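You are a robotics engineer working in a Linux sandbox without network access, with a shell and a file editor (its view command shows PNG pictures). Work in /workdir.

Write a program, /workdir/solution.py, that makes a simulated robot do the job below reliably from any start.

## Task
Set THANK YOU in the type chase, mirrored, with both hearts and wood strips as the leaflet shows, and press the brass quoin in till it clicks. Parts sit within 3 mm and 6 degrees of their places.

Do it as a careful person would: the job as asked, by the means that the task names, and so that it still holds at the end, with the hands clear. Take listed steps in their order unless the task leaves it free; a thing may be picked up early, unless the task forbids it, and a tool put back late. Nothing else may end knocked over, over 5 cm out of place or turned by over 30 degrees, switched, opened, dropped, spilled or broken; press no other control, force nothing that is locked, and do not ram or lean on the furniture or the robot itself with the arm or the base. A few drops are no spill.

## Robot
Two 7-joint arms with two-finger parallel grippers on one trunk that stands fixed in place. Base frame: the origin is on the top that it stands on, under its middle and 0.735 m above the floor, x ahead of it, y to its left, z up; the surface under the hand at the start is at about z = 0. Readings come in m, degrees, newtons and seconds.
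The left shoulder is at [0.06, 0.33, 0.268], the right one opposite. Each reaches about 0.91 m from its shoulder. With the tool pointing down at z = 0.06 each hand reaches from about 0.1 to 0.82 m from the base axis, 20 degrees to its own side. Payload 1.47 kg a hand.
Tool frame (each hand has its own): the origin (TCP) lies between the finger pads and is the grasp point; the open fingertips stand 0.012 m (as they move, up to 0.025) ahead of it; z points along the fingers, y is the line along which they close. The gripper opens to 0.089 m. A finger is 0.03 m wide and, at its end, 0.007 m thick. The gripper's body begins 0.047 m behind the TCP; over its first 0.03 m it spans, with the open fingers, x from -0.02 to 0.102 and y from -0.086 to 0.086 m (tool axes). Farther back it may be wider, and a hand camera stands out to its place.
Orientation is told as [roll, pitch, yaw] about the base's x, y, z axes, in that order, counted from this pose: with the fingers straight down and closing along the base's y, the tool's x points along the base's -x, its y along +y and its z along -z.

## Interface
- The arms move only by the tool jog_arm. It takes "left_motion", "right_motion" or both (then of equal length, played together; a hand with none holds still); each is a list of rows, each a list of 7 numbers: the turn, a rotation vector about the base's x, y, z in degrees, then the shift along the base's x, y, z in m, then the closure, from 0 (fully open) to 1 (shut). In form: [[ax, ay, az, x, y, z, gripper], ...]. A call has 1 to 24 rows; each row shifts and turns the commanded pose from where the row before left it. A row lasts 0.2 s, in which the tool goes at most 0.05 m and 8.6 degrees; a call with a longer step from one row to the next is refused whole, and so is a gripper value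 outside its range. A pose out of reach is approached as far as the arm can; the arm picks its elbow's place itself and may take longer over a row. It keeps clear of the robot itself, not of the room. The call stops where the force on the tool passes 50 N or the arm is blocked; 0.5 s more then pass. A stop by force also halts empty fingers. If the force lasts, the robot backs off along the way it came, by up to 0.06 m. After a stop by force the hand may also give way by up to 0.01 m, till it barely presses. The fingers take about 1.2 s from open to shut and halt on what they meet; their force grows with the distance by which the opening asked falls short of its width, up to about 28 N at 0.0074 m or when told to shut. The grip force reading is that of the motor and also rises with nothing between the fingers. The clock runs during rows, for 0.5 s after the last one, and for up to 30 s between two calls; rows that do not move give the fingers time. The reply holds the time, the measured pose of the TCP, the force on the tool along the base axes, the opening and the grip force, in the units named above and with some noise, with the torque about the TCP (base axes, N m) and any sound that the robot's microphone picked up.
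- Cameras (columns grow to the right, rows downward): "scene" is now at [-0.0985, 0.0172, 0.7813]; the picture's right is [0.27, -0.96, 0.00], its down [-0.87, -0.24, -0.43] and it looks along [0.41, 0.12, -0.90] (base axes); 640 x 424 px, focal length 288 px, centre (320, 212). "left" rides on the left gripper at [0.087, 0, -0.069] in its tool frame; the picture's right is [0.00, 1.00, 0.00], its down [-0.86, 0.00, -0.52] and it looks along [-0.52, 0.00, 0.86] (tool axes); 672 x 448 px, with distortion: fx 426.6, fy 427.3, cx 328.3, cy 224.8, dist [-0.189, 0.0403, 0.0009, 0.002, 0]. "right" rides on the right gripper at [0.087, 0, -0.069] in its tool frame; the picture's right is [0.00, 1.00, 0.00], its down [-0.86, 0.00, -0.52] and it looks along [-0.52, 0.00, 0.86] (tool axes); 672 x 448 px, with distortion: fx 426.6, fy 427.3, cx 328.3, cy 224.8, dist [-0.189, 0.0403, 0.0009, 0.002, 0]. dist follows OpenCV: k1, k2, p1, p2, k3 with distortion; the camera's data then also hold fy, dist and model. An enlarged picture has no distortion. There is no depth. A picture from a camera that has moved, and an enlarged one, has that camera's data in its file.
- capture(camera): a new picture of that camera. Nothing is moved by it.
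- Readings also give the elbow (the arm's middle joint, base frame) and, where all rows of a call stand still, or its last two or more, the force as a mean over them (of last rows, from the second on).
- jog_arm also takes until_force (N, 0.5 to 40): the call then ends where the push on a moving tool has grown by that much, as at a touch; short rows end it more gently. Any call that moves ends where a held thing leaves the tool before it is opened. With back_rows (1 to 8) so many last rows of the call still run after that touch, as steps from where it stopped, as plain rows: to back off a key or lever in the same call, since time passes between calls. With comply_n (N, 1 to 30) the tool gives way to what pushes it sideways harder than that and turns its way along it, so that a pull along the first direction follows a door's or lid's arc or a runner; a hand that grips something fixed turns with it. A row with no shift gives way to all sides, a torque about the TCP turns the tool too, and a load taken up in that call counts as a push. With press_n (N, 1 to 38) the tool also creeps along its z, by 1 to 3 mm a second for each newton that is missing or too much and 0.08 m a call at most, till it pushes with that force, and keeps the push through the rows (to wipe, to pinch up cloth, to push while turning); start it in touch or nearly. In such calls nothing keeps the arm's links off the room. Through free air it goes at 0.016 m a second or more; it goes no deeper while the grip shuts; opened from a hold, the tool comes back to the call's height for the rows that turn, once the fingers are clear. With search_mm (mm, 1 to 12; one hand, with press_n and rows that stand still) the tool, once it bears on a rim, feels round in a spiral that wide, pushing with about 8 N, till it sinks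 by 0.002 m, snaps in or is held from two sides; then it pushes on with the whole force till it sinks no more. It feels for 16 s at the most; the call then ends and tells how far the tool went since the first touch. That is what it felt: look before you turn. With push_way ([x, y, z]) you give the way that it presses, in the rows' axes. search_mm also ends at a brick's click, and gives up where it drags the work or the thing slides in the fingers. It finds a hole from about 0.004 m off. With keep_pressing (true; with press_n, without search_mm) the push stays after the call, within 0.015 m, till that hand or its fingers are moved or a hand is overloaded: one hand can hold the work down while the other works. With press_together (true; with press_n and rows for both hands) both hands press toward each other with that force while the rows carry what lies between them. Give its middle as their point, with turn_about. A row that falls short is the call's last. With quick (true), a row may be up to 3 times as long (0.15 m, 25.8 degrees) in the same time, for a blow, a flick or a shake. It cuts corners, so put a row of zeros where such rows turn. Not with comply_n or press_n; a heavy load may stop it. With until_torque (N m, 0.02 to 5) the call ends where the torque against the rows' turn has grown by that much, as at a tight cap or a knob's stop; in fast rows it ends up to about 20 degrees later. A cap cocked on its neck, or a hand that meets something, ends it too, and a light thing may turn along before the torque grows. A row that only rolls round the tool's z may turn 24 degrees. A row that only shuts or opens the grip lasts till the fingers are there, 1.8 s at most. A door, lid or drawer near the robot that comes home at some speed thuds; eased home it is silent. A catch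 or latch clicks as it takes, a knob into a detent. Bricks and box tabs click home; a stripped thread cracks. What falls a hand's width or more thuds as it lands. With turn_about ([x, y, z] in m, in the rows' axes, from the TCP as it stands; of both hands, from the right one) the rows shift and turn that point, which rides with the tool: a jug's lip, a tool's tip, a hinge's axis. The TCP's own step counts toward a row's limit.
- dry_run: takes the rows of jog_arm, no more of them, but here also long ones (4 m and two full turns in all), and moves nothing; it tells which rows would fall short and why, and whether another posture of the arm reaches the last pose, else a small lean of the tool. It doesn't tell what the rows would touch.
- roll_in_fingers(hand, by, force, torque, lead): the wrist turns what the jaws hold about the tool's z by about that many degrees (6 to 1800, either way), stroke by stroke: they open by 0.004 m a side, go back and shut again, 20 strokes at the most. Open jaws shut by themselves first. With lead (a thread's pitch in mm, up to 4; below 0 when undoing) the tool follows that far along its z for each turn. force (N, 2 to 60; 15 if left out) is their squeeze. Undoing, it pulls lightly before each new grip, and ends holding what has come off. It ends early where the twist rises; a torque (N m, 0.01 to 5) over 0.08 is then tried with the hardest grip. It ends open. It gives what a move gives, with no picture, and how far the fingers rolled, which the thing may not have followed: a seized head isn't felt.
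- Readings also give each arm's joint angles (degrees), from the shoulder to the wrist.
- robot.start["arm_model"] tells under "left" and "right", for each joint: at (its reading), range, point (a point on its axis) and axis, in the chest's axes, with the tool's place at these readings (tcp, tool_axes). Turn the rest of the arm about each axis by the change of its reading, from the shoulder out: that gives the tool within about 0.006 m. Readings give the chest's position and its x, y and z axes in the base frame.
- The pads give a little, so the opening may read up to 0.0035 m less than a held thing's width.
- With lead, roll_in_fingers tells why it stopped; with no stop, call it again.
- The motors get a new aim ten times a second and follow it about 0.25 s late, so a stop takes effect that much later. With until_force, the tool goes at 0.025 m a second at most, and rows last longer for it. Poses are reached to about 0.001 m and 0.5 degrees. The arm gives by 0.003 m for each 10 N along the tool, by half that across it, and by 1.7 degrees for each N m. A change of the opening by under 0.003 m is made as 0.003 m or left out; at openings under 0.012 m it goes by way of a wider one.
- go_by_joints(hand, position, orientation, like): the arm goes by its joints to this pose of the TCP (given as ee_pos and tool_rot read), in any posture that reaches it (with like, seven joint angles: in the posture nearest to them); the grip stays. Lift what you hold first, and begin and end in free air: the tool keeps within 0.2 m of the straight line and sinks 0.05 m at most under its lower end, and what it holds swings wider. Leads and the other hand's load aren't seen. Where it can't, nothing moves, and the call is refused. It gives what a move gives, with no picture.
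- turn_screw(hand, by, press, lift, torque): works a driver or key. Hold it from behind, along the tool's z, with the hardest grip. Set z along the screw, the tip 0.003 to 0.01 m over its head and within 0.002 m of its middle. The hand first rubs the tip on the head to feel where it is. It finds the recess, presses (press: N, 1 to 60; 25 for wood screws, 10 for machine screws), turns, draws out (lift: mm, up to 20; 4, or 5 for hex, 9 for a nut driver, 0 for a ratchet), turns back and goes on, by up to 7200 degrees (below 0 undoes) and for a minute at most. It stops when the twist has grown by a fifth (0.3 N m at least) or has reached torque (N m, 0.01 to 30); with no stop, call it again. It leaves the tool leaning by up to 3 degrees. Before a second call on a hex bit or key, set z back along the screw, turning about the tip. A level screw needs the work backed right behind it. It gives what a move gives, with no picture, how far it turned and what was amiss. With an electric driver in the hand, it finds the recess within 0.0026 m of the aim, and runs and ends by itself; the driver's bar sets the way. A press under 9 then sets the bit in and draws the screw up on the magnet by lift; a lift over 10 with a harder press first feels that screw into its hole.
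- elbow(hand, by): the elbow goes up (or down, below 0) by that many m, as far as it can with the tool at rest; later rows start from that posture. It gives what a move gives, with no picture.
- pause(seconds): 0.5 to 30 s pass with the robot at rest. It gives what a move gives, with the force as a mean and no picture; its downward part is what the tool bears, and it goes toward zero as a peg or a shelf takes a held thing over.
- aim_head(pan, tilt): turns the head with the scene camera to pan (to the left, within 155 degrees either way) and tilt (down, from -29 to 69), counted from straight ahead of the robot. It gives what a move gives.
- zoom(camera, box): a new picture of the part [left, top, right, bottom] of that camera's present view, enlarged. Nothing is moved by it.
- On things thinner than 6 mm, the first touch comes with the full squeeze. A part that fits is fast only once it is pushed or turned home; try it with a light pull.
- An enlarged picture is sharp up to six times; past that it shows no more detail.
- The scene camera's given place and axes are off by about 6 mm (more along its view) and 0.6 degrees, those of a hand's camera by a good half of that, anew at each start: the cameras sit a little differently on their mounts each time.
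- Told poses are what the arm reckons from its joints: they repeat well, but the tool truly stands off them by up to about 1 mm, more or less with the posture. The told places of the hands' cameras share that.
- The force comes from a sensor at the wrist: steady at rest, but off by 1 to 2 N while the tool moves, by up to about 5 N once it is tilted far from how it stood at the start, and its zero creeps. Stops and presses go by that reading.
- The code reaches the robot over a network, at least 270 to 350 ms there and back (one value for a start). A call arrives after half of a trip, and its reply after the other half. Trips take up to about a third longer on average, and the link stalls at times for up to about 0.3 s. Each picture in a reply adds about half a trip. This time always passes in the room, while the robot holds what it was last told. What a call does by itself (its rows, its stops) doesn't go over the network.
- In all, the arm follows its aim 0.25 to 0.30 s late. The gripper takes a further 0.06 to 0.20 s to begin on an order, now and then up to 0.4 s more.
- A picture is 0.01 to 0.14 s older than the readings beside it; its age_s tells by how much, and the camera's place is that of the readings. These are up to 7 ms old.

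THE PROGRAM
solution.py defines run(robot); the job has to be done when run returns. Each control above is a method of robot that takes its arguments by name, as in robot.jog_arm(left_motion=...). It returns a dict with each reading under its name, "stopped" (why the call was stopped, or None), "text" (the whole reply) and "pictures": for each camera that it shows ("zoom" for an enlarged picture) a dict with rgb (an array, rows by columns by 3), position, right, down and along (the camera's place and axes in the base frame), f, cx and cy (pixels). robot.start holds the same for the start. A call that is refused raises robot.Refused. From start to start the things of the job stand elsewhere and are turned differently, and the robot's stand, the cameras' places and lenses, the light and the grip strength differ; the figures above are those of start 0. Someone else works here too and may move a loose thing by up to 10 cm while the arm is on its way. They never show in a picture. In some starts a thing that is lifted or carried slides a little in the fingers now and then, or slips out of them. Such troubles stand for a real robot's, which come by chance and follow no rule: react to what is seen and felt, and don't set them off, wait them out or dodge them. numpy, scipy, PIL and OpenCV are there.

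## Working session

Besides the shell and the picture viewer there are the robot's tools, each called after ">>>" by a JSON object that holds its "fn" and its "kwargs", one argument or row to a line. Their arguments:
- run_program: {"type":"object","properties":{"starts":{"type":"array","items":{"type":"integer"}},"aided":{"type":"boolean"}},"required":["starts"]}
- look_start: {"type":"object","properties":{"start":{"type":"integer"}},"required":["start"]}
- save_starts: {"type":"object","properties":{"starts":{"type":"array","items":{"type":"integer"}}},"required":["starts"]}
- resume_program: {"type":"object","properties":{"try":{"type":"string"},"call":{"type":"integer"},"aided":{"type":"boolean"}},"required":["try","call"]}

Start 0 reads:
clock: 0.0
left_ee_pos: [0.1865, 0.7103, 0.2731]
left_tool_rot: [0.1, 0.0, 0.0]
left_contact_force: [0.0, 0.0, 0.0]
left_torque: [0.0, 0.0, 0.0]
left_grip_width: 0.0889
left_gripper_force: 0.0
left_joint angles: [-71.0, -14.7, -0.6, 124.9, -0.2, 69.8, 108.5]
left_elbow: [0.0521, 0.3079, 0.5651]
right_ee_pos: [0.4618, 0.0246, 0.3336]
right_tool_rot: [0.0, 0.0, 0.0]
right_contact_force: [0.0, 0.0, 0.0]
right_torque: [0.0, 0.0, 0.0]
right_grip_width: 0.0889
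right_gripper_force: 0.1
right_joint angles: [35.0, 11.8, 7.5, 85.1, -1.5, 83.2, -137.6]
right_elbow: [0.1471, -0.2611, 0.544]
chest position: [-0.0001, -0.0001, 0.2679]
chest axes: [[1.0, -0.0004, 0.0], [0.0004, 1.0, 0.0], [0.0, 0.0, 1.0]]
head pan, tilt: [15.6, 64.5]
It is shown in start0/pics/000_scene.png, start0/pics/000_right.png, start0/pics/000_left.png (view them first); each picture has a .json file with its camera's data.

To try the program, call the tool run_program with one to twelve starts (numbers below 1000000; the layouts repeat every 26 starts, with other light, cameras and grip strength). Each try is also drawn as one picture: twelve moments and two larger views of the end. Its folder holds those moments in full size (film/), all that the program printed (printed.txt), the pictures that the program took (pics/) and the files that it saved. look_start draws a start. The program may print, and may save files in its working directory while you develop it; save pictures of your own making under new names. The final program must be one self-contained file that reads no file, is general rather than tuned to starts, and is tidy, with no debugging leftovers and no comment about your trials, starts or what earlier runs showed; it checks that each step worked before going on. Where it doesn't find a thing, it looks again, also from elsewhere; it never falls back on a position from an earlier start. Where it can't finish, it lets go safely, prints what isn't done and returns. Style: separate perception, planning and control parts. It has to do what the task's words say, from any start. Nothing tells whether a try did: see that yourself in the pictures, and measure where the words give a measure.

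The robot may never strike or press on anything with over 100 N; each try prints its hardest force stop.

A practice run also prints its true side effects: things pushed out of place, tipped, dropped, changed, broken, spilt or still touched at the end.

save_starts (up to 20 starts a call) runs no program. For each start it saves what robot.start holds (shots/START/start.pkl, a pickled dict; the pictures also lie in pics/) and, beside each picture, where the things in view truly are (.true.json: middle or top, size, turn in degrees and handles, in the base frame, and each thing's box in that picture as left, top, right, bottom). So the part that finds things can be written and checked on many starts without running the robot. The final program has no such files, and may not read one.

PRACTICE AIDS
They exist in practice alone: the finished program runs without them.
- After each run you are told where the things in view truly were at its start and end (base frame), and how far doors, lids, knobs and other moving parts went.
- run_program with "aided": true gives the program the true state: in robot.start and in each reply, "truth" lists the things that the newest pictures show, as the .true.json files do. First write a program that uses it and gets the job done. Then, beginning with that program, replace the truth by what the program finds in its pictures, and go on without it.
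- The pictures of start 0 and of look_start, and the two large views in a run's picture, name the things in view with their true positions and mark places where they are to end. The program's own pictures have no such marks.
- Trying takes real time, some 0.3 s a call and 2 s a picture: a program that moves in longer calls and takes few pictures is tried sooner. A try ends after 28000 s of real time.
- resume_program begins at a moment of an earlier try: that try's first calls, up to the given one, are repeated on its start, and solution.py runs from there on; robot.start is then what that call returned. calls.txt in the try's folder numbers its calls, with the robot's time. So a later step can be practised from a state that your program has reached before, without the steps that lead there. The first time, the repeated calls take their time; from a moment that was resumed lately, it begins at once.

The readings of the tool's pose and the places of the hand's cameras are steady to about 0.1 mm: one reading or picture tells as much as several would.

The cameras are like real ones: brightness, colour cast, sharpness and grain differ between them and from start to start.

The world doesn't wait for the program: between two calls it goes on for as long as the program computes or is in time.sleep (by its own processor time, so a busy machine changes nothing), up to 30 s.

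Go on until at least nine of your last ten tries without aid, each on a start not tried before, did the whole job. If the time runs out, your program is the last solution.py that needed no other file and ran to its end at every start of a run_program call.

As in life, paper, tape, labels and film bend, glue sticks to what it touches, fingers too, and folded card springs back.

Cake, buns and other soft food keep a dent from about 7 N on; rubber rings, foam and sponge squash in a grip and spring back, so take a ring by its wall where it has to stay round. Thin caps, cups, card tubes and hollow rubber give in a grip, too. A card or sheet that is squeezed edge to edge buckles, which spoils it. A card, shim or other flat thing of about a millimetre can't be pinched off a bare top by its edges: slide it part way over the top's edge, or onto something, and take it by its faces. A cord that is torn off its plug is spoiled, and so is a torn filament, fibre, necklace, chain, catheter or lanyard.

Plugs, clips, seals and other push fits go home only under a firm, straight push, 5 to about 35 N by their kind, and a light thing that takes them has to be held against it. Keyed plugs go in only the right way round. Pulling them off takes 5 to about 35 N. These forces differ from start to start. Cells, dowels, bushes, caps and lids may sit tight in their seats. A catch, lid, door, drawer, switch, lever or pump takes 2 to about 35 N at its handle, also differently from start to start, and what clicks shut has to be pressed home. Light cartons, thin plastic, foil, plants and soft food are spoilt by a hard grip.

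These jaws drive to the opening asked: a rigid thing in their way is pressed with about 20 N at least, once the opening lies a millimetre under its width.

```bash
cd /workdir; ls -laR . | head -50; cat start0/pics/*.json; nproc; free -g; python3 -V
```

```text
.:
total 16
drwxr-xr-x  4 agent agent 4096 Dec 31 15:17 .
drwxr-xr-x 22 root  root  4096 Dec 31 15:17 ..
drwxr-xr-x  2 agent agent 4096 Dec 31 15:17 pics
drwxr-xr-x  3 agent agent 4096 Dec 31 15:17 start0

./pics:
total 8
drwxr-xr-x 2 agent agent 4096 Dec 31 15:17 .
drwxr-xr-x 4 agent agent 4096 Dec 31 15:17 ..

./start0:
total 12
drwxr-xr-x 3 agent agent 4096 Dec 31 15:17 .
drwxr-xr-x 4 agent agent 4096 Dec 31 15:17 ..
drwxr-xr-x 2 agent agent 4096 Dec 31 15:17 pics

./start0/pics:
total 1148
drwxr-xr-x 2 agent agent   4096 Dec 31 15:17 .
drwxr-xr-x 3 agent agent   4096 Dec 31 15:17 ..
-rw-r--r-- 1 agent agent    272 Jan  1  1970 000_left.json
-rw-r--r-- 1 agent agent 336224 Jan  1  1970 000_left.png
-rw-r--r-- 1 agent agent    267 Jan  1  1970 000_right.json
-rw-r--r-- 1 agent agent 429222 Jan  1  1970 000_right.png
-rw-r--r-- 1 agent agent    199 Jan  1  1970 000_scene.json
-rw-r--r-- 1 agent agent 381746 Jan  1  1970 000_scene.png
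{"position": [0.0991, 0.7099, 0.3419], "right": [-0.0006, 1.0, 0.0021], "down": [0.8562, -0.0006, 0.5165], "along": [0.5165, 0.0021, -0.8562], "f": 426.6, "cx": 328.3, "cy": 224.8, "fy": 427.3, "dist": [-0.189, 0.0403, 0.0009, 0.002, 0], "model": "radial", "age_s": 0.039}{"position": [0.3743, 0.0247, 0.4023], "right": [-0.0013, 1.0, 0.001], "down": [0.8566, 0.0006, 0.516], "along": [0.516, 0.0015, -0.8566], "f": 426.6, "cx": 328.3, "cy": 224.8, "fy": 427.3, "dist": [-0.189, 0.0403, 0.0009, 0.002, 0], "model": "radial", "age_s": 0.03}{"position": [-0.0985, 0.0172, 0.7813], "right": [0.2678, -0.9635, 0.0], "down": [-0.8696, -0.2417, -0.4306], "along": [0.4149, 0.1153, -0.9025], "f": 287.5, "cx": 320.0, "cy": 212.0, "age_s": 0.024}2
               total        used        free      shared  buff/cache   available
Mem:               3           0           3           0           0           3
Swap:              0           0           0
Python 3.13.15
```

View /workdir/start0/pics/000_scene.png

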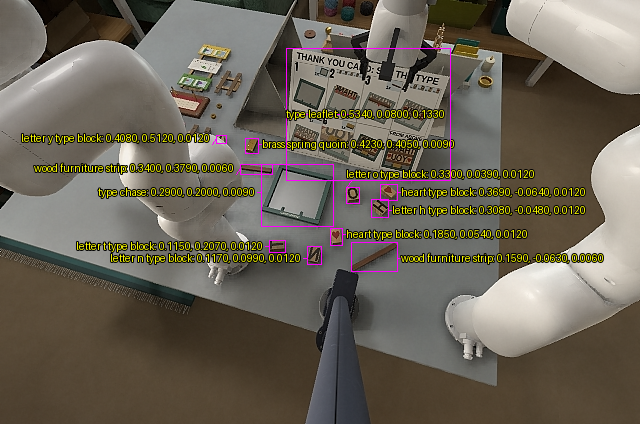

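View /workdir/start0/pics/000_right.png

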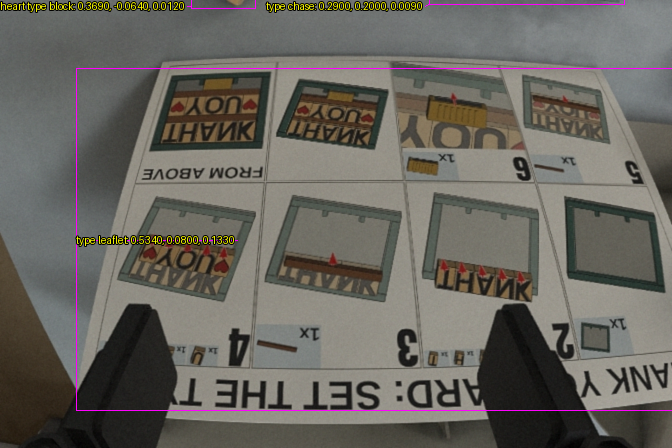

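View /workdir/start0/pics/000_left.png

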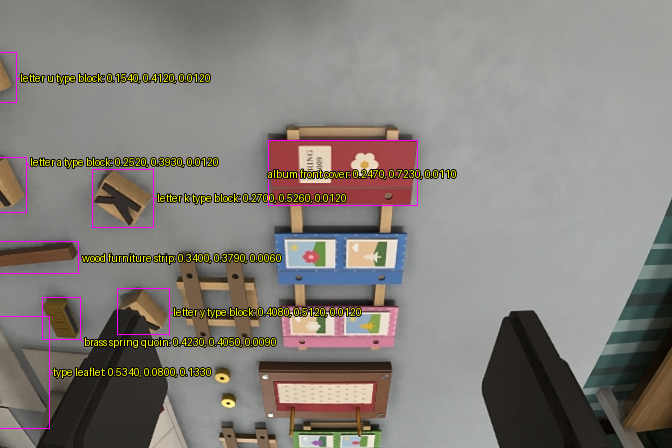

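>>> {"fn": "save_starts", "kwargs": {
  "starts": [0,1,2,3,4,5,6,7,8,9,10,11,12,13,14,15,16,17,18,19]
}}

```text
shots/0: start.pkl, pics/000_scene.true.json, pics/000_right.true.json, pics/000_left.true.json
shots/1: start.pkl, pics/000_scene.true.json, pics/000_right.true.json, pics/000_left.true.json
shots/2: start.pkl, pics/000_scene.true.json, pics/000_right.true.json, pics/000_left.true.json
shots/3: start.pkl, pics/000_scene.true.json, pics/000_right.true.json, pics/000_left.true.json
shots/4: start.pkl, pics/000_scene.true.json, pics/000_right.true.json, pics/000_left.true.json
shots/5: start.pkl, pics/000_scene.true.json, pics/000_right.true.json, pics/000_left.true.json
shots/6: start.pkl, pics/000_scene.true.json, pics/000_right.true.json, pics/000_left.true.json
shots/7: start.pkl, pics/000_scene.true.json, pics/000_right.true.json, pics/000_left.true.json
shots/8: start.pkl, pics/000_scene.true.json, pics/000_right.true.json, pics/000_left.true.json
shots/9: start.pkl, pics/000_scene.true.json, pics/000_right.true.json, pics/000_left.true.json
shots/10: start.pkl, pics/000_scene.true.json, pics/000_right.true.json, pics/000_left.true.json
shots/11: start.pkl, pics/000_scene.true.json, pics/000_right.true.json, pics/000_left.true.json
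shots/12: start.pkl, pics/000_scene.true.json, pics/000_right.true.json, pics/000_left.true.json
shots/13: start.pkl, pics/000_scene.true.json, pics/000_right.true.json, pics/000_left.true.json
shots/14: start.pkl, pics/000_scene.true.json, pics/000_right.true.json, pics/000_left.true.json
shots/15: start.pkl, pics/000_scene.true.json, pics/000_right.true.json, pics/000_left.true.json
shots/16: start.pkl, pics/000_scene.true.json, pics/000_right.true.json, pics/000_left.true.json
shots/17: start.pkl, pics/000_scene.true.json, pics/000_right.true.json, pics/000_left.true.json
shots/18: start.pkl, pics/000_scene.true.json, pics/000_right.true.json, pics/000_left.true.json
shots/19: start.pkl, pics/000_scene.true.json, pics/000_right.true.json, pics/000_left.true.json
```

>>> {"fn": "look_start", "kwargs": {
  "start": 1
}}

```text
clock: 0.0
left_ee_pos: [0.386, -0.0681, 0.3416]
left_tool_rot: [0.0, 0.0, 0.1]
left_contact_force: [0.0, 0.0, 0.0]
left_torque: [0.0, 0.0, 0.0]
left_grip_width: 0.0887
left_gripper_force: 0.0
left_joint angles: [45.0, 7.3, 6.2, 89.5, -0.8, 83.2, -128.7]
left_elbow: [0.1191, 0.263, 0.552]
right_ee_pos: [0.1858, -0.7104, 0.2573]
right_tool_rot: [-0.1, 0.0, 0.0]
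right_contact_force: [0.0, 0.0, 0.0]
right_torque: [0.0, 0.0, 0.0]
right_grip_width: 0.0887
right_gripper_force: 0.1
right_joint angles: [-70.7, -14.3, -0.9, 127.1, -0.3, 67.2, 108.5]
right_elbow: [0.0519, -0.3099, 0.565]
chest position: [0.0001, -0.0, 0.2681]
chest axes: [[1.0, 0.0, 0.0], [0.0, 1.0, 0.0], [0.0, 0.0, 1.0]]
head pan, tilt: [-30.7, 65.1]
pictures: runs/002_start1/pics/000_scene.png, runs/002_start1/pics/000_right.png, runs/002_start1/pics/000_left.png
```

>>> {"fn": "save_starts", "kwargs": {
  "starts": [20,21,22,23,24,25]
}}

```text
shots/20: start.pkl, pics/000_scene.true.json, pics/000_right.true.json, pics/000_left.true.json
shots/21: start.pkl, pics/000_scene.true.json, pics/000_right.true.json, pics/000_left.true.json
shots/22: start.pkl, pics/000_scene.true.json, pics/000_right.true.json, pics/000_left.true.json
shots/23: start.pkl, pics/000_scene.true.json, pics/000_right.true.json, pics/000_left.true.json
shots/24: start.pkl, pics/000_scene.true.json, pics/000_right.true.json, pics/000_left.true.json
shots/25: start.pkl, pics/000_scene.true.json, pics/000_right.true.json, pics/000_left.true.json
```

```bash
cd /workdir; cat shots/0/pics/000_scene.true.json; echo; cat shots/0/pics/000_left.true.json; echo; python3 -c "
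import pickle
d=pickle.load(open('shots/0/start.pkl','rb'))
for k,v in d.items():
    if k=='pictures':
        for c,p in v.items(): print(c,{a:(b if a!='rgb' else b.shape) for a,b in p.items()})
    else: print(k,':',v)
"; pip list 2>/dev/null; which gcc g++ cc
```

```text
{"time_s": 0.0, "things": [{"name": "type chase", "centre": [0.29, 0.2, 0.009], "size": [0.174, 0.167, 0.018], "yaw": -90.0, "tilt": 0, "foot_top_z": [0.0, 0.018], "box": [261, 164, 333, 226]}, {"name": "letter t type block", "centre": [0.115, 0.207, 0.012], "size": [0.026, 0.042, 0.023], "yaw": 20.0, "tilt": 0, "foot_top_z": [0.0, 0.023], "box": [269, 240, 285, 252]}, {"name": "letter h type block", "centre": [0.308, -0.048, 0.012], "size": [0.029, 0.042, 0.023], "yaw": -28.0, "tilt": 0, "foot_top_z": [0.0, 0.023], "box": [371, 199, 388, 217]}, {"name": "letter a type block", "centre": [0.252, 0.393, 0.012], "size": [0.032, 0.042, 0.023], "yaw": 100.0, "tilt": 0, "foot_top_z": [0.0, 0.023]}, {"name": "letter n type block", "centre": [0.117, 0.099, 0.012], "size": [0.03, 0.042, 0.023], "yaw": 93.0, "tilt": 0, "foot_top_z": [0.0, 0.023], "box": [307, 246, 321, 264]}, {"name": "letter k type block", "centre": [0.27, 0.526, 0.012], "size": [0.028, 0.042, 0.023], "yaw": 140.0, "tilt": 0, "foot_top_z": [0.0, 0.023]}, {"name": "wood furniture strip", "centre": [0.34, 0.379, 0.006], "size": [0.144, 0.014, 0.012], "yaw": 97.0, "tilt": 0, "foot_top_z": [0.0, 0.012], "box": [240, 164, 272, 174]}, {"name": "heart type block", "centre": [0.369, -0.064, 0.012], "size": [0.026, 0.042, 0.023], "yaw": -31.0, "tilt": 0, "foot_top_z": [0.0, 0.023], "box": [380, 184, 397, 200]}, {"name": "letter y type block", "centre": [0.408, 0.512, 0.012], "size": [0.031, 0.042, 0.023], "yaw": -61.0, "tilt": 0, "foot_top_z": [0.0,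 0.023], "box": [216, 135, 226, 143]}, {"name": "letter o type block", "centre": [0.33, 0.039, 0.012], "size": [0.033, 0.042, 0.023], "yaw": 114.0, "tilt": 0, "foot_top_z": [0.0, 0.023], "box": [346, 187, 359, 203]}, {"name": "letter u type block", "centre": [0.154, 0.412, 0.012], "size": [0.029, 0.042, 0.023], "yaw": 14.0, "tilt": 0, "foot_top_z": [0.0, 0.023]}, {"name": "heart type block", "centre": [0.185, 0.054, 0.012], "size": [0.026, 0.042, 0.023], "yaw": -67.0, "tilt": 0, "foot_top_z": [0.0, 0.023], "box": [330, 228, 342, 245]}, {"name": "wood furniture strip", "centre": [0.159, -0.063, 0.006], "size": [0.144, 0.014, 0.012], "yaw": -46.0, "tilt": 0, "foot_top_z": [0.0, 0.012], "box": [351, 242, 397, 271]}, {"name": "brass spring quoin", "centre": [0.423, 0.405, 0.009], "size": [0.048, 0.026, 0.017], "yaw": 0.0, "tilt": 0, "foot_top_z": [0.0, 0.017], "box": [245, 138, 258, 153]}, {"name": "type leaflet", "centre": [0.534, 0.08, 0.133], "size": [0.42, 0.193, 0.265], "yaw": -90.0, "tilt": 0, "foot_top_z": [0.0, 0.265], "box": [286, 48, 450, 180]}, {"name": "album front cover", "centre": [0.247, 0.723, 0.011], "size": [0.058, 0.12, 0.003], "yaw": 180.0, "tilt": 0, "foot_top_z": [0.009, 0.012]}]}
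{"time_s": 0.0, "things": [{"name": "type chase", "centre": [0.29, 0.2, 0.009], "size": [0.174, 0.167, 0.018], "yaw": -90.0, "tilt": 0, "foot_top_z": [0.0, 0.018]}, {"name": "letter t type block", "centre": [0.115, 0.207, 0.012], "size": [0.026, 0.042, 0.023], "yaw": 20.0, "tilt": 0, "foot_top_z": [0.0, 0.023]}, {"name": "letter h type block", "centre": [0.308, -0.048, 0.012], "size": [0.029, 0.042, 0.023], "yaw": -28.0, "tilt": 0, "foot_top_z": [0.0, 0.023]}, {"name": "letter a type block", "centre": [0.252, 0.393, 0.012], "size": [0.032, 0.042, 0.023], "yaw": 100.0, "tilt": 0, "foot_top_z": [0.0, 0.023], "box": [-27, 157, 26, 212]}, {"name": "letter n type block", "centre": [0.117, 0.099, 0.012], "size": [0.03, 0.042, 0.023], "yaw": 93.0, "tilt": 0, "foot_top_z": [0.0, 0.023]}, {"name": "letter k type block", "centre": [0.27, 0.526, 0.012], "size": [0.028, 0.042, 0.023], "yaw": 140.0, "tilt": 0, "foot_top_z": [0.0, 0.023], "box": [92, 169, 153, 227]}, {"name": "wood furniture strip", "centre": [0.34, 0.379, 0.006], "size": [0.144, 0.014, 0.012], "yaw": 97.0, "tilt": 0, "foot_top_z": [0.0, 0.012], "box": [-27, 241, 78, 273]}, {"name": "heart type block", "centre": [0.369, -0.064, 0.012], "size": [0.026, 0.042, 0.023], "yaw": -31.0, "tilt": 0, "foot_top_z": [0.0, 0.023]}, {"name": "letter y type block", "centre": [0.408, 0.512, 0.012], "size": [0.031, 0.042, 0.023], "yaw": -61.0, "tilt": 0, "foot_top_z": [0.0, 0.023], "box": [117, 288, 169, 334]}, {"name": "letter o type block", "centre": [0.33, 0.039, 0.012], "size": [0.033, 0.042, 0.023], "yaw": 114.0, "tilt": 0, "foot_top_z": [0.0, 0.023]}, {"name": "letter u type block", "centre": [0.154, 0.412, 0.012], "size": [0.029, 0.042, 0.023], "yaw": 14.0, "tilt": 0, "foot_top_z": [0.0, 0.023], "box": [-22, 52, 16, 102]}, {"name":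 "heart type block", "centre": [0.185, 0.054, 0.012], "size": [0.026, 0.042, 0.023], "yaw": -67.0, "tilt": 0, "foot_top_z": [0.0, 0.023]}, {"name": "wood furniture strip", "centre": [0.159, -0.063, 0.006], "size": [0.144, 0.014, 0.012], "yaw": -46.0, "tilt": 0, "foot_top_z": [0.0, 0.012]}, {"name": "brass spring quoin", "centre": [0.423, 0.405, 0.009], "size": [0.048, 0.026, 0.017], "yaw": 0.0, "tilt": 0, "foot_top_z": [0.0, 0.017], "box": [42, 297, 80, 339]}, {"name": "type leaflet", "centre": [0.534, 0.08, 0.133], "size": [0.42, 0.193, 0.265], "yaw": -90.0, "tilt": 0, "foot_top_z": [0.0, 0.265], "box": [-25, 316, 49, 428]}, {"name": "album front cover", "centre": [0.247, 0.723, 0.011], "size": [0.058, 0.12, 0.003], "yaw": 180.0, "tilt": 0, "foot_top_z": [0.009, 0.012], "box": [268, 140, 417, 205]}]}
stopped : None
text : clock: 0.0
left_ee_pos: [0.1865, 0.7103, 0.2731]
left_tool_rot: [0.1, 0.0, 0.0]
left_contact_force: [0.0, 0.0, 0.0]
left_torque: [0.0, 0.0, 0.0]
left_grip_width: 0.0889
left_gripper_force: 0.0
left_joint angles: [-71.0, -14.7, -0.6, 124.9, -0.2, 69.8, 108.5]
left_elbow: [0.0521, 0.3079, 0.5651]
right_ee_pos: [0.4618, 0.0246, 0.3336]
right_tool_rot: [0.0, 0.0, 0.0]
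right_contact_force: [0.0, 0.0, 0.0]
right_torque: [0.0, 0.0, 0.0]
right_grip_width: 0.0889
right_gripper_force: 0.1
right_joint angles: [35.0, 11.8, 7.5, 85.1, -1.5, 83.2, -137.6]
right_elbow: [0.1471, -0.2611, 0.544]
chest position: [-0.0001, -0.0001, 0.2679]
chest axes: [[1.0, -0.0004, 0.0], [0.0004, 1.0, 0.0], [0.0, 0.0, 1.0]]
head pan, tilt: [15.6, 64.5]
clock : 0.0
left_ee_pos : [0.1865, 0.7103, 0.2731]
left_tool_rot : [0.1, 0.0, 0.0]
left_contact_force : [0.0, 0.0, 0.0]
left_torque : [0.0, 0.0, 0.0]
left_grip_width : 0.0889
left_gripper_force : 0.0
left_joint angles : [-71.0, -14.7, -0.6, 124.9, -0.2, 69.8, 108.5]
left_elbow : [0.0521, 0.3079, 0.5651]
right_ee_pos : [0.4618, 0.0246, 0.3336]
right_tool_rot : [0.0, 0.0, 0.0]
right_contact_force : [0.0, 0.0, 0.0]
right_torque : [0.0, 0.0, 0.0]
right_grip_width : 0.0889
right_gripper_force : 0.1
right_joint angles : [35.0, 11.8, 7.5, 85.1, -1.5, 83.2, -137.6]
right_elbow : [0.1471, -0.2611, 0.544]
chest position : [-0.0001, -0.0001, 0.2679]
chest axes : [[1.0, -0.0004, 0.0], [0.0004, 1.0, 0.0], [0.0, 0.0, 1.0]]
head pan, tilt : [15.6, 64.5]
scene {'position': array([-0.0985,  0.0172,  0.7813]), 'right': array([ 0.2678, -0.9635,  0.    ]), 'down': array([-0.8696, -0.2417, -0.4306]), 'along': array([ 0.4149,  0.1153, -0.9025]), 'f': 287.5, 'cx': 320.0, 'cy': 212.0, 'age_s': 0.024, 'rgb': (424, 640, 3)}
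right {'position': array([0.3743, 0.0247, 0.4023]), 'right': array([-0.0013,  1.    ,  0.001 ]), 'down': array([8.566e-01, 6.000e-04, 5.160e-01]), 'along': array([ 0.516 ,  0.0015, -0.8566]), 'f': 426.6, 'cx': 328.3, 'cy': 224.8, 'fy': 427.3, 'dist': array([-0.189 ,  0.0403,  0.0009,  0.002 ,  0.    ]), 'model': 'radial', 'age_s': 0.03, 'rgb': (448, 672, 3)}
left {'position': array([0.0991, 0.7099, 0.3419]), 'right': array([-6.0e-04,  1.0e+00,  2.1e-03]), 'down': array([ 8.562e-01, -6.000e-04,  5.165e-01]), 'along': array([ 0.5165,  0.0021, -0.8562]), 'f': 426.6, 'cx': 328.3, 'cy': 224.8, 'fy': 427.3, 'dist': array([-0.189 ,  0.0403,  0.0009,  0.002 ,  0.    ]), 'model': 'radial', 'age_s': 0.039, 'rgb': (448, 672, 3)}
arm_model : {'left': {'at': [-71.02, -14.75, -0.55, 124.87, -0.19, 69.81, 108.5], 'range': [[-175.0, 175.0], [-116.0, 118.0], [-175.0, 175.0], [-3.0, 181.0], [-175.0, 175.0], [-95.0, 178.0], [-175.0, 175.0]], 'point': [[0.06, 0.33, 0.0], [0.06, 0.33, 0.0], [0.0357, 0.2595, 0.2834], [0.0518, 0.3077, 0.2967], [0.1621, 0.638, 0.2517], [0.1621, 0.638, 0.2517], [0.1862, 0.7102, 0.1547]], 'axis': [[0.0, 0.0, -1.0], [-0.9456, 0.3253, 0.0], [0.0828, 0.2407, -0.9671], [-0.9486, 0.3164, -0.0025], [-0.2979, -0.8904, 0.3441], [-0.9483, 0.3175, 0.0006], [0.0002, -0.0012, 1.0]], 'slides': [False, False, False, False, False, False, False], 'tcp': [0.1862, 0.7103, 0.0049], 'tool_axes': [[-1.0, 0.0002, 0.0002], [0.0002, 1.0, 0.0012], [-0.0002, 0.0012, -1.0]]}, 'right': {'at': [35.0, 11.8, 7.46, 85.1, -1.51, 83.24, -137.56], 'range': [[-175.0, 175.0], [-116.0, 118.0], [-175.0, 175.0], [-3.0, 181.0], [-175.0, 175.0], [-95.0, 178.0], [-175.0, 175.0]], 'point': [[0.06, -0.33, 0.0], [0.06, -0.33, 0.0], [0.1091, -0.2956, 0.2868], [0.1469, -0.2608, 0.2762], [0.4059, -0.0264, 0.3126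], [0.4059, -0.0264, 0.3126], [0.4618, 0.0249, 0.2155]], 'axis': [[0.0, 0.0, 1.0], [-0.5736, 0.8191, 0.0], [0.1675, 0.1173, 0.9789], [-0.6729, 0.7393, 0.0266], [0.7322, 0.6707, -0.1184], [-0.6754, 0.7374, 0.0004], [-0.0008, -0.0003, -1.0]], 'slides': [False, False, False, False, False, False, False], 'tcp': [0.4617, 0.0248, 0.0657], 'tool_axes': [[-1.0, -0.0009, 0.0008], [-0.0009, 1.0, -0.0002], [-0.0008, -0.0003, -1.0]]}}which: no gcc in (/usr/local/sbin:/usr/local/bin:/usr/sbin:/usr/bin:/sbin:/bin)
which: no g++ in (/usr/local/sbin:/usr/local/bin:/usr/sbin:/usr/bin:/sbin:/bin)
which: no cc in (/usr/local/sbin:/usr/local/bin:/usr/sbin:/usr/bin:/sbin:/bin)
```

View /workdir/runs/002_start1/pics/000_scene.png

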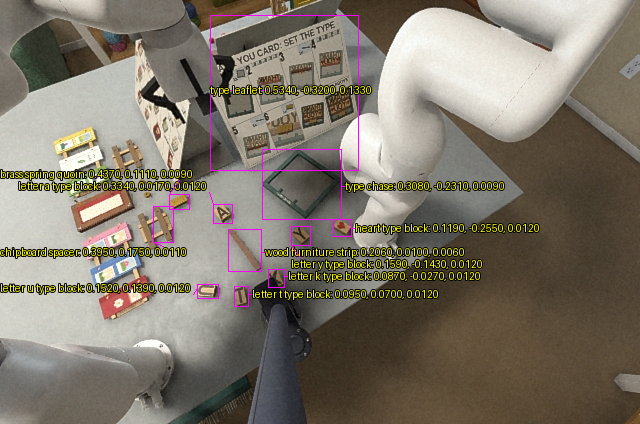

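```bash
cd /workdir; python3 -c "
import numpy, scipy, PIL, cv2; print(numpy.__version__, scipy.__version__, PIL.__version__, cv2.__version__)
try:
    import matplotlib; print('mpl')
except Exception as e: print(e)
"
cat > tab.py <<'E'
import json,pickle,numpy as np,cv2
tiles=[]
names=set()
for s in range(26):
    th=json.load(open(f'shots/{s}/pics/000_scene.true.json'))['things']
    d=pickle.load(open(f'shots/{s}/start.pkl','rb'))
    ch=[t for t in th if t['name']=='type chase'][0]
    lf=[t for t in th if t['name']=='type leaflet']
    print(s,'chase',ch['centre'],ch['size'],ch['yaw'],'leaf',[(l['centre'],l['yaw']) for l in lf],'L',d['left_ee_pos'],'R',d['right_ee_pos'],d['head pan, tilt'],len(th))
    im=np.full((330,620,3),255,np.uint8)
    P=lambda x,y:(int(310-y*400),int(300-x*400))
    for t in th:
        names.add((t['name'],tuple(t['size']),tuple(t['foot_top_z']),t['tilt']))
        c=t['centre'];sz=t['size'];a=np.radians(t['yaw'])
        R=np.array([[np.cos(a),-np.sin(a)],[np.sin(a),np.cos(a)]])
        pts=[np.array(c[:2])+R@np.array([i*sz[0]/2,j*sz[1]/2]) for i,j in((1,1),(1,-1),(-1,-1),(-1,1))]
        cv2.polylines(im,[np.array([P(*p) for p in pts])],True,(0,0,0) if 'block' in t['name'] else (0,0,255),1)
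        if 'letter' in t['name']: cv2.putText(im,t['name'][7].upper(),(P(*c[:2])[0]-4,P(*c[:2])[1]+4),0,0.35,(255,0,0))
    for y in(.33,-.33): cv2.circle(im,P(.06,y),26,(0,128,0),1)
    cv2.circle(im,P(0,0),3,(0,128,0),1)
    for h in('left','right'): cv2.circle(im,P(*d[h+'_ee_pos'][:2]),4,(255,0,255),-1)
    cv2.putText(im,str(s),(5,20),0,0.7,(0,0,0)); cv2.rectangle(im,(0,0),(619,329),(0,0,0))
    tiles.append(im)
for n in sorted(names): print(n)
tiles.append(tiles[0]*0)
for k in range(3):
    cv2.imwrite(f'pics/lay{k}.png',np.vstack([np.hstack(tiles[k*9+i*3:k*9+i*3+3]) for i in range(3)]))
E
python3 tab.py
```

```text
2.3.5 1.16.1 12.3.0 4.12.0
No module named 'matplotlib'
0 chase [0.29, 0.2, 0.009] [0.174, 0.167, 0.018] -90.0 leaf [([0.534, 0.08, 0.133], -90.0)] L [0.1865, 0.7103, 0.2731] R [0.4618, 0.0246, 0.3336] [15.6, 64.5] 16
1 chase [0.308, -0.231, 0.009] [0.174, 0.167, 0.018] -161.0 leaf [([0.534, -0.32, 0.133], -90.0)] L [0.386, -0.0681, 0.3416] R [0.1858, -0.7104, 0.2573] [-30.7, 65.1] 16
2 chase [0.28, 0.133, 0.009] [0.174, 0.167, 0.018] -88.0 leaf [([0.534, -0.02, 0.133], -90.0)] L [0.4299, 0.3532, 0.2535] R [0.5186, -0.0295, 0.267] [1.9, 66.4] 16
3 chase [0.303, -0.21, 0.009] [0.174, 0.167, 0.018] -94.0 leaf [([0.515, -0.334, 0.133], -92.0)] L [0.3878, -0.0539, 0.3371] R [0.186, -0.7102, 0.3021] [-17.4, 64.6] 16
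4 chase [0.24, 0.05, 0.009] [0.174, 0.167, 0.018] -90.0 leaf [([0.465, -0.091, 0.133], -89.0)] L [0.284, 0.6619, 0.2421] R [0.4527, -0.0965, 0.2446] [-9.7, 67.7] 16
5 chase [0.304, 0.095, 0.009] [0.174, 0.167, 0.018] -86.0 leaf [([0.526, -0.025, 0.133], -88.0)] L [0.4287, 0.1747, 0.2533] R [0.3762, -0.1096, 0.3346] [8.8, 65.8] 16
6 chase [0.299, 0.048, 0.009] [0.174, 0.167, 0.018] 80.0 leaf [([0.534, -0.07, 0.133], -90.0)] L [0.3503, 0.1754, 0.3434] R [0.4422, -0.1371, 0.2924] [13.2, 63.5] 16
7 chase [0.305, 0.211, 0.009] [0.174, 0.167, 0.018] -87.0 leaf [([0.515, 0.07, 0.133], -91.0)] L [0.372, 0.4416, 0.3254] R [0.3878, 0.0551, 0.291] [24.8, 63.2] 16
8 chase [0.24, -0.15, 0.009] [0.174, 0.167, 0.018] -90.0 leaf [([0.484, -0.27, 0.133], -90.0)] L [0.4972, -0.0089, 0.2955] R [0.3617, -0.4963, 0.3479] [-27.3, 66.2] 16
9 chase [0.305, -0.19, 0.009] [0.174, 0.167, 0.018] -101.0 leaf [] L [0.4622, -0.0214, 0.3016] R [0.0685, -0.7304, 0.2634] [-23.2, 65.6] 16
10 chase [0.24, -0.15, 0.009] [0.174, 0.167, 0.018] -90.0 leaf [([0.484, -0.27, 0.133], -90.0)] L [0.3898, -0.0351, 0.3157] R [0.392, -0.453, 0.3255] [-19.9, 68.9] 16
11 chase [0.197, 0.198, 0.009] [0.174, 0.167, 0.018] -88.0 leaf [([0.534, 0.08, 0.133], -90.0)] L [0.385, 0.5119, 0.2912] R [0.3859, 0.0654, 0.3429] [18.9, 62.4] 16
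12 chase [0.314, -0.131, 0.009] [0.174, 0.167, 0.018] -84.0 leaf [([0.534, -0.22, 0.133], -90.0)] L [0.4623, -0.0058, 0.274] R [0.4177, -0.484, 0.3391] [-5.6, 65.7] 16
13 chase [0.319, 0.138, 0.009] [0.174, 0.167, 0.018] -92.0 leaf [([0.534, -0.02, 0.133], -90.0)] L [0.464, 0.3908, 0.2853] R [0.46, -0.0491, 0.2397] [3.3, 65.4] 16
14 chase [0.29, -0.22, 0.009] [0.174, 0.167, 0.018] 180.0 leaf [([0.534, -0.32, 0.133], -90.0)] L [0.3896, -0.0351, 0.2943] R [0.3943, -0.5252, 0.2869] [-18.7, 66.0] 16
15 chase [0.305, 0.194, 0.009] [0.174, 0.167, 0.018] -92.0 leaf [([0.534, 0.08, 0.133], -90.0)] L [0.3468, 0.5389, 0.3421] R [0.4568, 0.071, 0.2646] [39.0, 66.9] 16
16 chase [0.288, -0.2, 0.009] [0.174, 0.167, 0.018] -95.0 leaf [([0.534, -0.32, 0.133], -90.0)] L [0.3871, -0.0594, 0.2892] R [0.3442, -0.4959, 0.3478] [-28.2, 65.8] 16
17 chase [0.314, 0.142, 0.009] [0.174, 0.167, 0.018] -93.0 leaf [] L [0.4204, 0.4496, 0.2422] R [0.3877, 0.0574, 0.3244] [22.0, 62.2] 16
18 chase [0.313, 0.093, 0.009] [0.174, 0.167, 0.018] -91.0 leaf [([0.534, -0.02, 0.133], -90.0)] L [0.3769, 0.2683, 0.2995] R [0.3718, -0.1239, 0.3072] [13.7, 64.9] 16
19 chase [0.311, 0.171, 0.009] [0.174, 0.167, 0.018] -82.0 leaf [([0.524, 0.069, 0.133], -88.0)] L [0.1865, 0.7099, 0.2442] R [0.4626, 0.0077, 0.2645] [24.5, 61.9] 16
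20 chase [0.276, 0.148, 0.009] [0.174, 0.167, 0.018] -135.0 leaf [([0.302, -0.128, 0.133], -132.0)] L [0.3958, 0.5037, 0.3257] R [0.3901, 0.0369, 0.3163] [10.9, 67.0] 16
21 chase [0.304, 0.208, 0.009] [0.174, 0.167, 0.018] 90.0 leaf [([0.516, 0.057, 0.133], -90.0)] L [0.4019, 0.4989, 0.2963] R [0.4627, 0.0126, 0.3167] [20.1, 62.5] 16
22 chase [0.25, -0.197, 0.009] [0.174, 0.167, 0.018] 178.0 leaf [([0.534, -0.32, 0.133], -90.0)] L [0.4609, -0.0392, 0.2502] R [0.4303, -0.4746, 0.2557] [-15.4, 63.2] 16
23 chase [0.334, -0.116, 0.009] [0.174, 0.167, 0.018] -88.0 leaf [([0.534, -0.22, 0.133], -90.0)] L [0.3858, 0.0697, 0.3159] R [0.4342, -0.416, 0.2403] [-27.1, 67.6] 16
24 chase [0.251, -0.278, 0.009] [0.174, 0.167, 0.018] -65.0 leaf [] L [0.4614, -0.0375, 0.2531] R [0.0679, -0.7306, 0.2592] [-28.3, 63.4] 16
25 chase [0.257, -0.281, 0.009] [0.174, 0.167, 0.018] -84.0 leaf [] L [0.4615, -0.0312, 0.3015] R [0.0687, -0.7303, 0.3053] [-39.0, 63.3] 16
('album front cover', (0.058, 0.12, 0.003), (0.009, 0.012), 0)
('album leaflet', (0.42, 0.193, 0.265), (0.0, 0.265), 0)
('blue album page', (0.058, 0.12, 0.006), (0.009, 0.015), 0)
('brass spring quoin', (0.048, 0.026, 0.017), (0.0, 0.017), 0)
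('brass thumb nut', (0.018, 0.018, 0.011), (0.0, 0.011), 0)
('chipboard spacer', (0.016, 0.12, 0.003), (0.009, 0.012), 0)
('heart type block', (0.026, 0.042, 0.023), (0.0, 0.023), 0)
('lantern leaflet', (0.42, 0.193, 0.265), (0.0, 0.265), 0)
('letter a type block', (0.032, 0.042, 0.023), (0.0, 0.023), 0)
('letter h type block', (0.029, 0.042, 0.023), (0.0, 0.023), 0)
('letter k type block', (0.028, 0.042, 0.023), (0.0, 0.023), 0)
('letter n type block', (0.03, 0.042, 0.023), (0.0, 0.023), 0)
('letter o type block', (0.033, 0.042, 0.023), (0.0, 0.023), 0)
('letter t type block', (0.026, 0.042, 0.023), (0.0, 0.023), 0)
('letter u type block', (0.029, 0.042, 0.023), (0.0, 0.023), 0)
('letter y type block', (0.031, 0.042, 0.023), (0.0, 0.023), 0)
('spacer rest', (0.08, 0.06, 0.009), (0.0, 0.009), 0)
('type chase', (0.174, 0.167, 0.018), (0.0, 0.018), 0)
('type leaflet', (0.42, 0.193, 0.265), (0.0, 0.265), 0)
('wood furniture strip', (0.144, 0.014, 0.012), (0.0, 0.012), 0)
```

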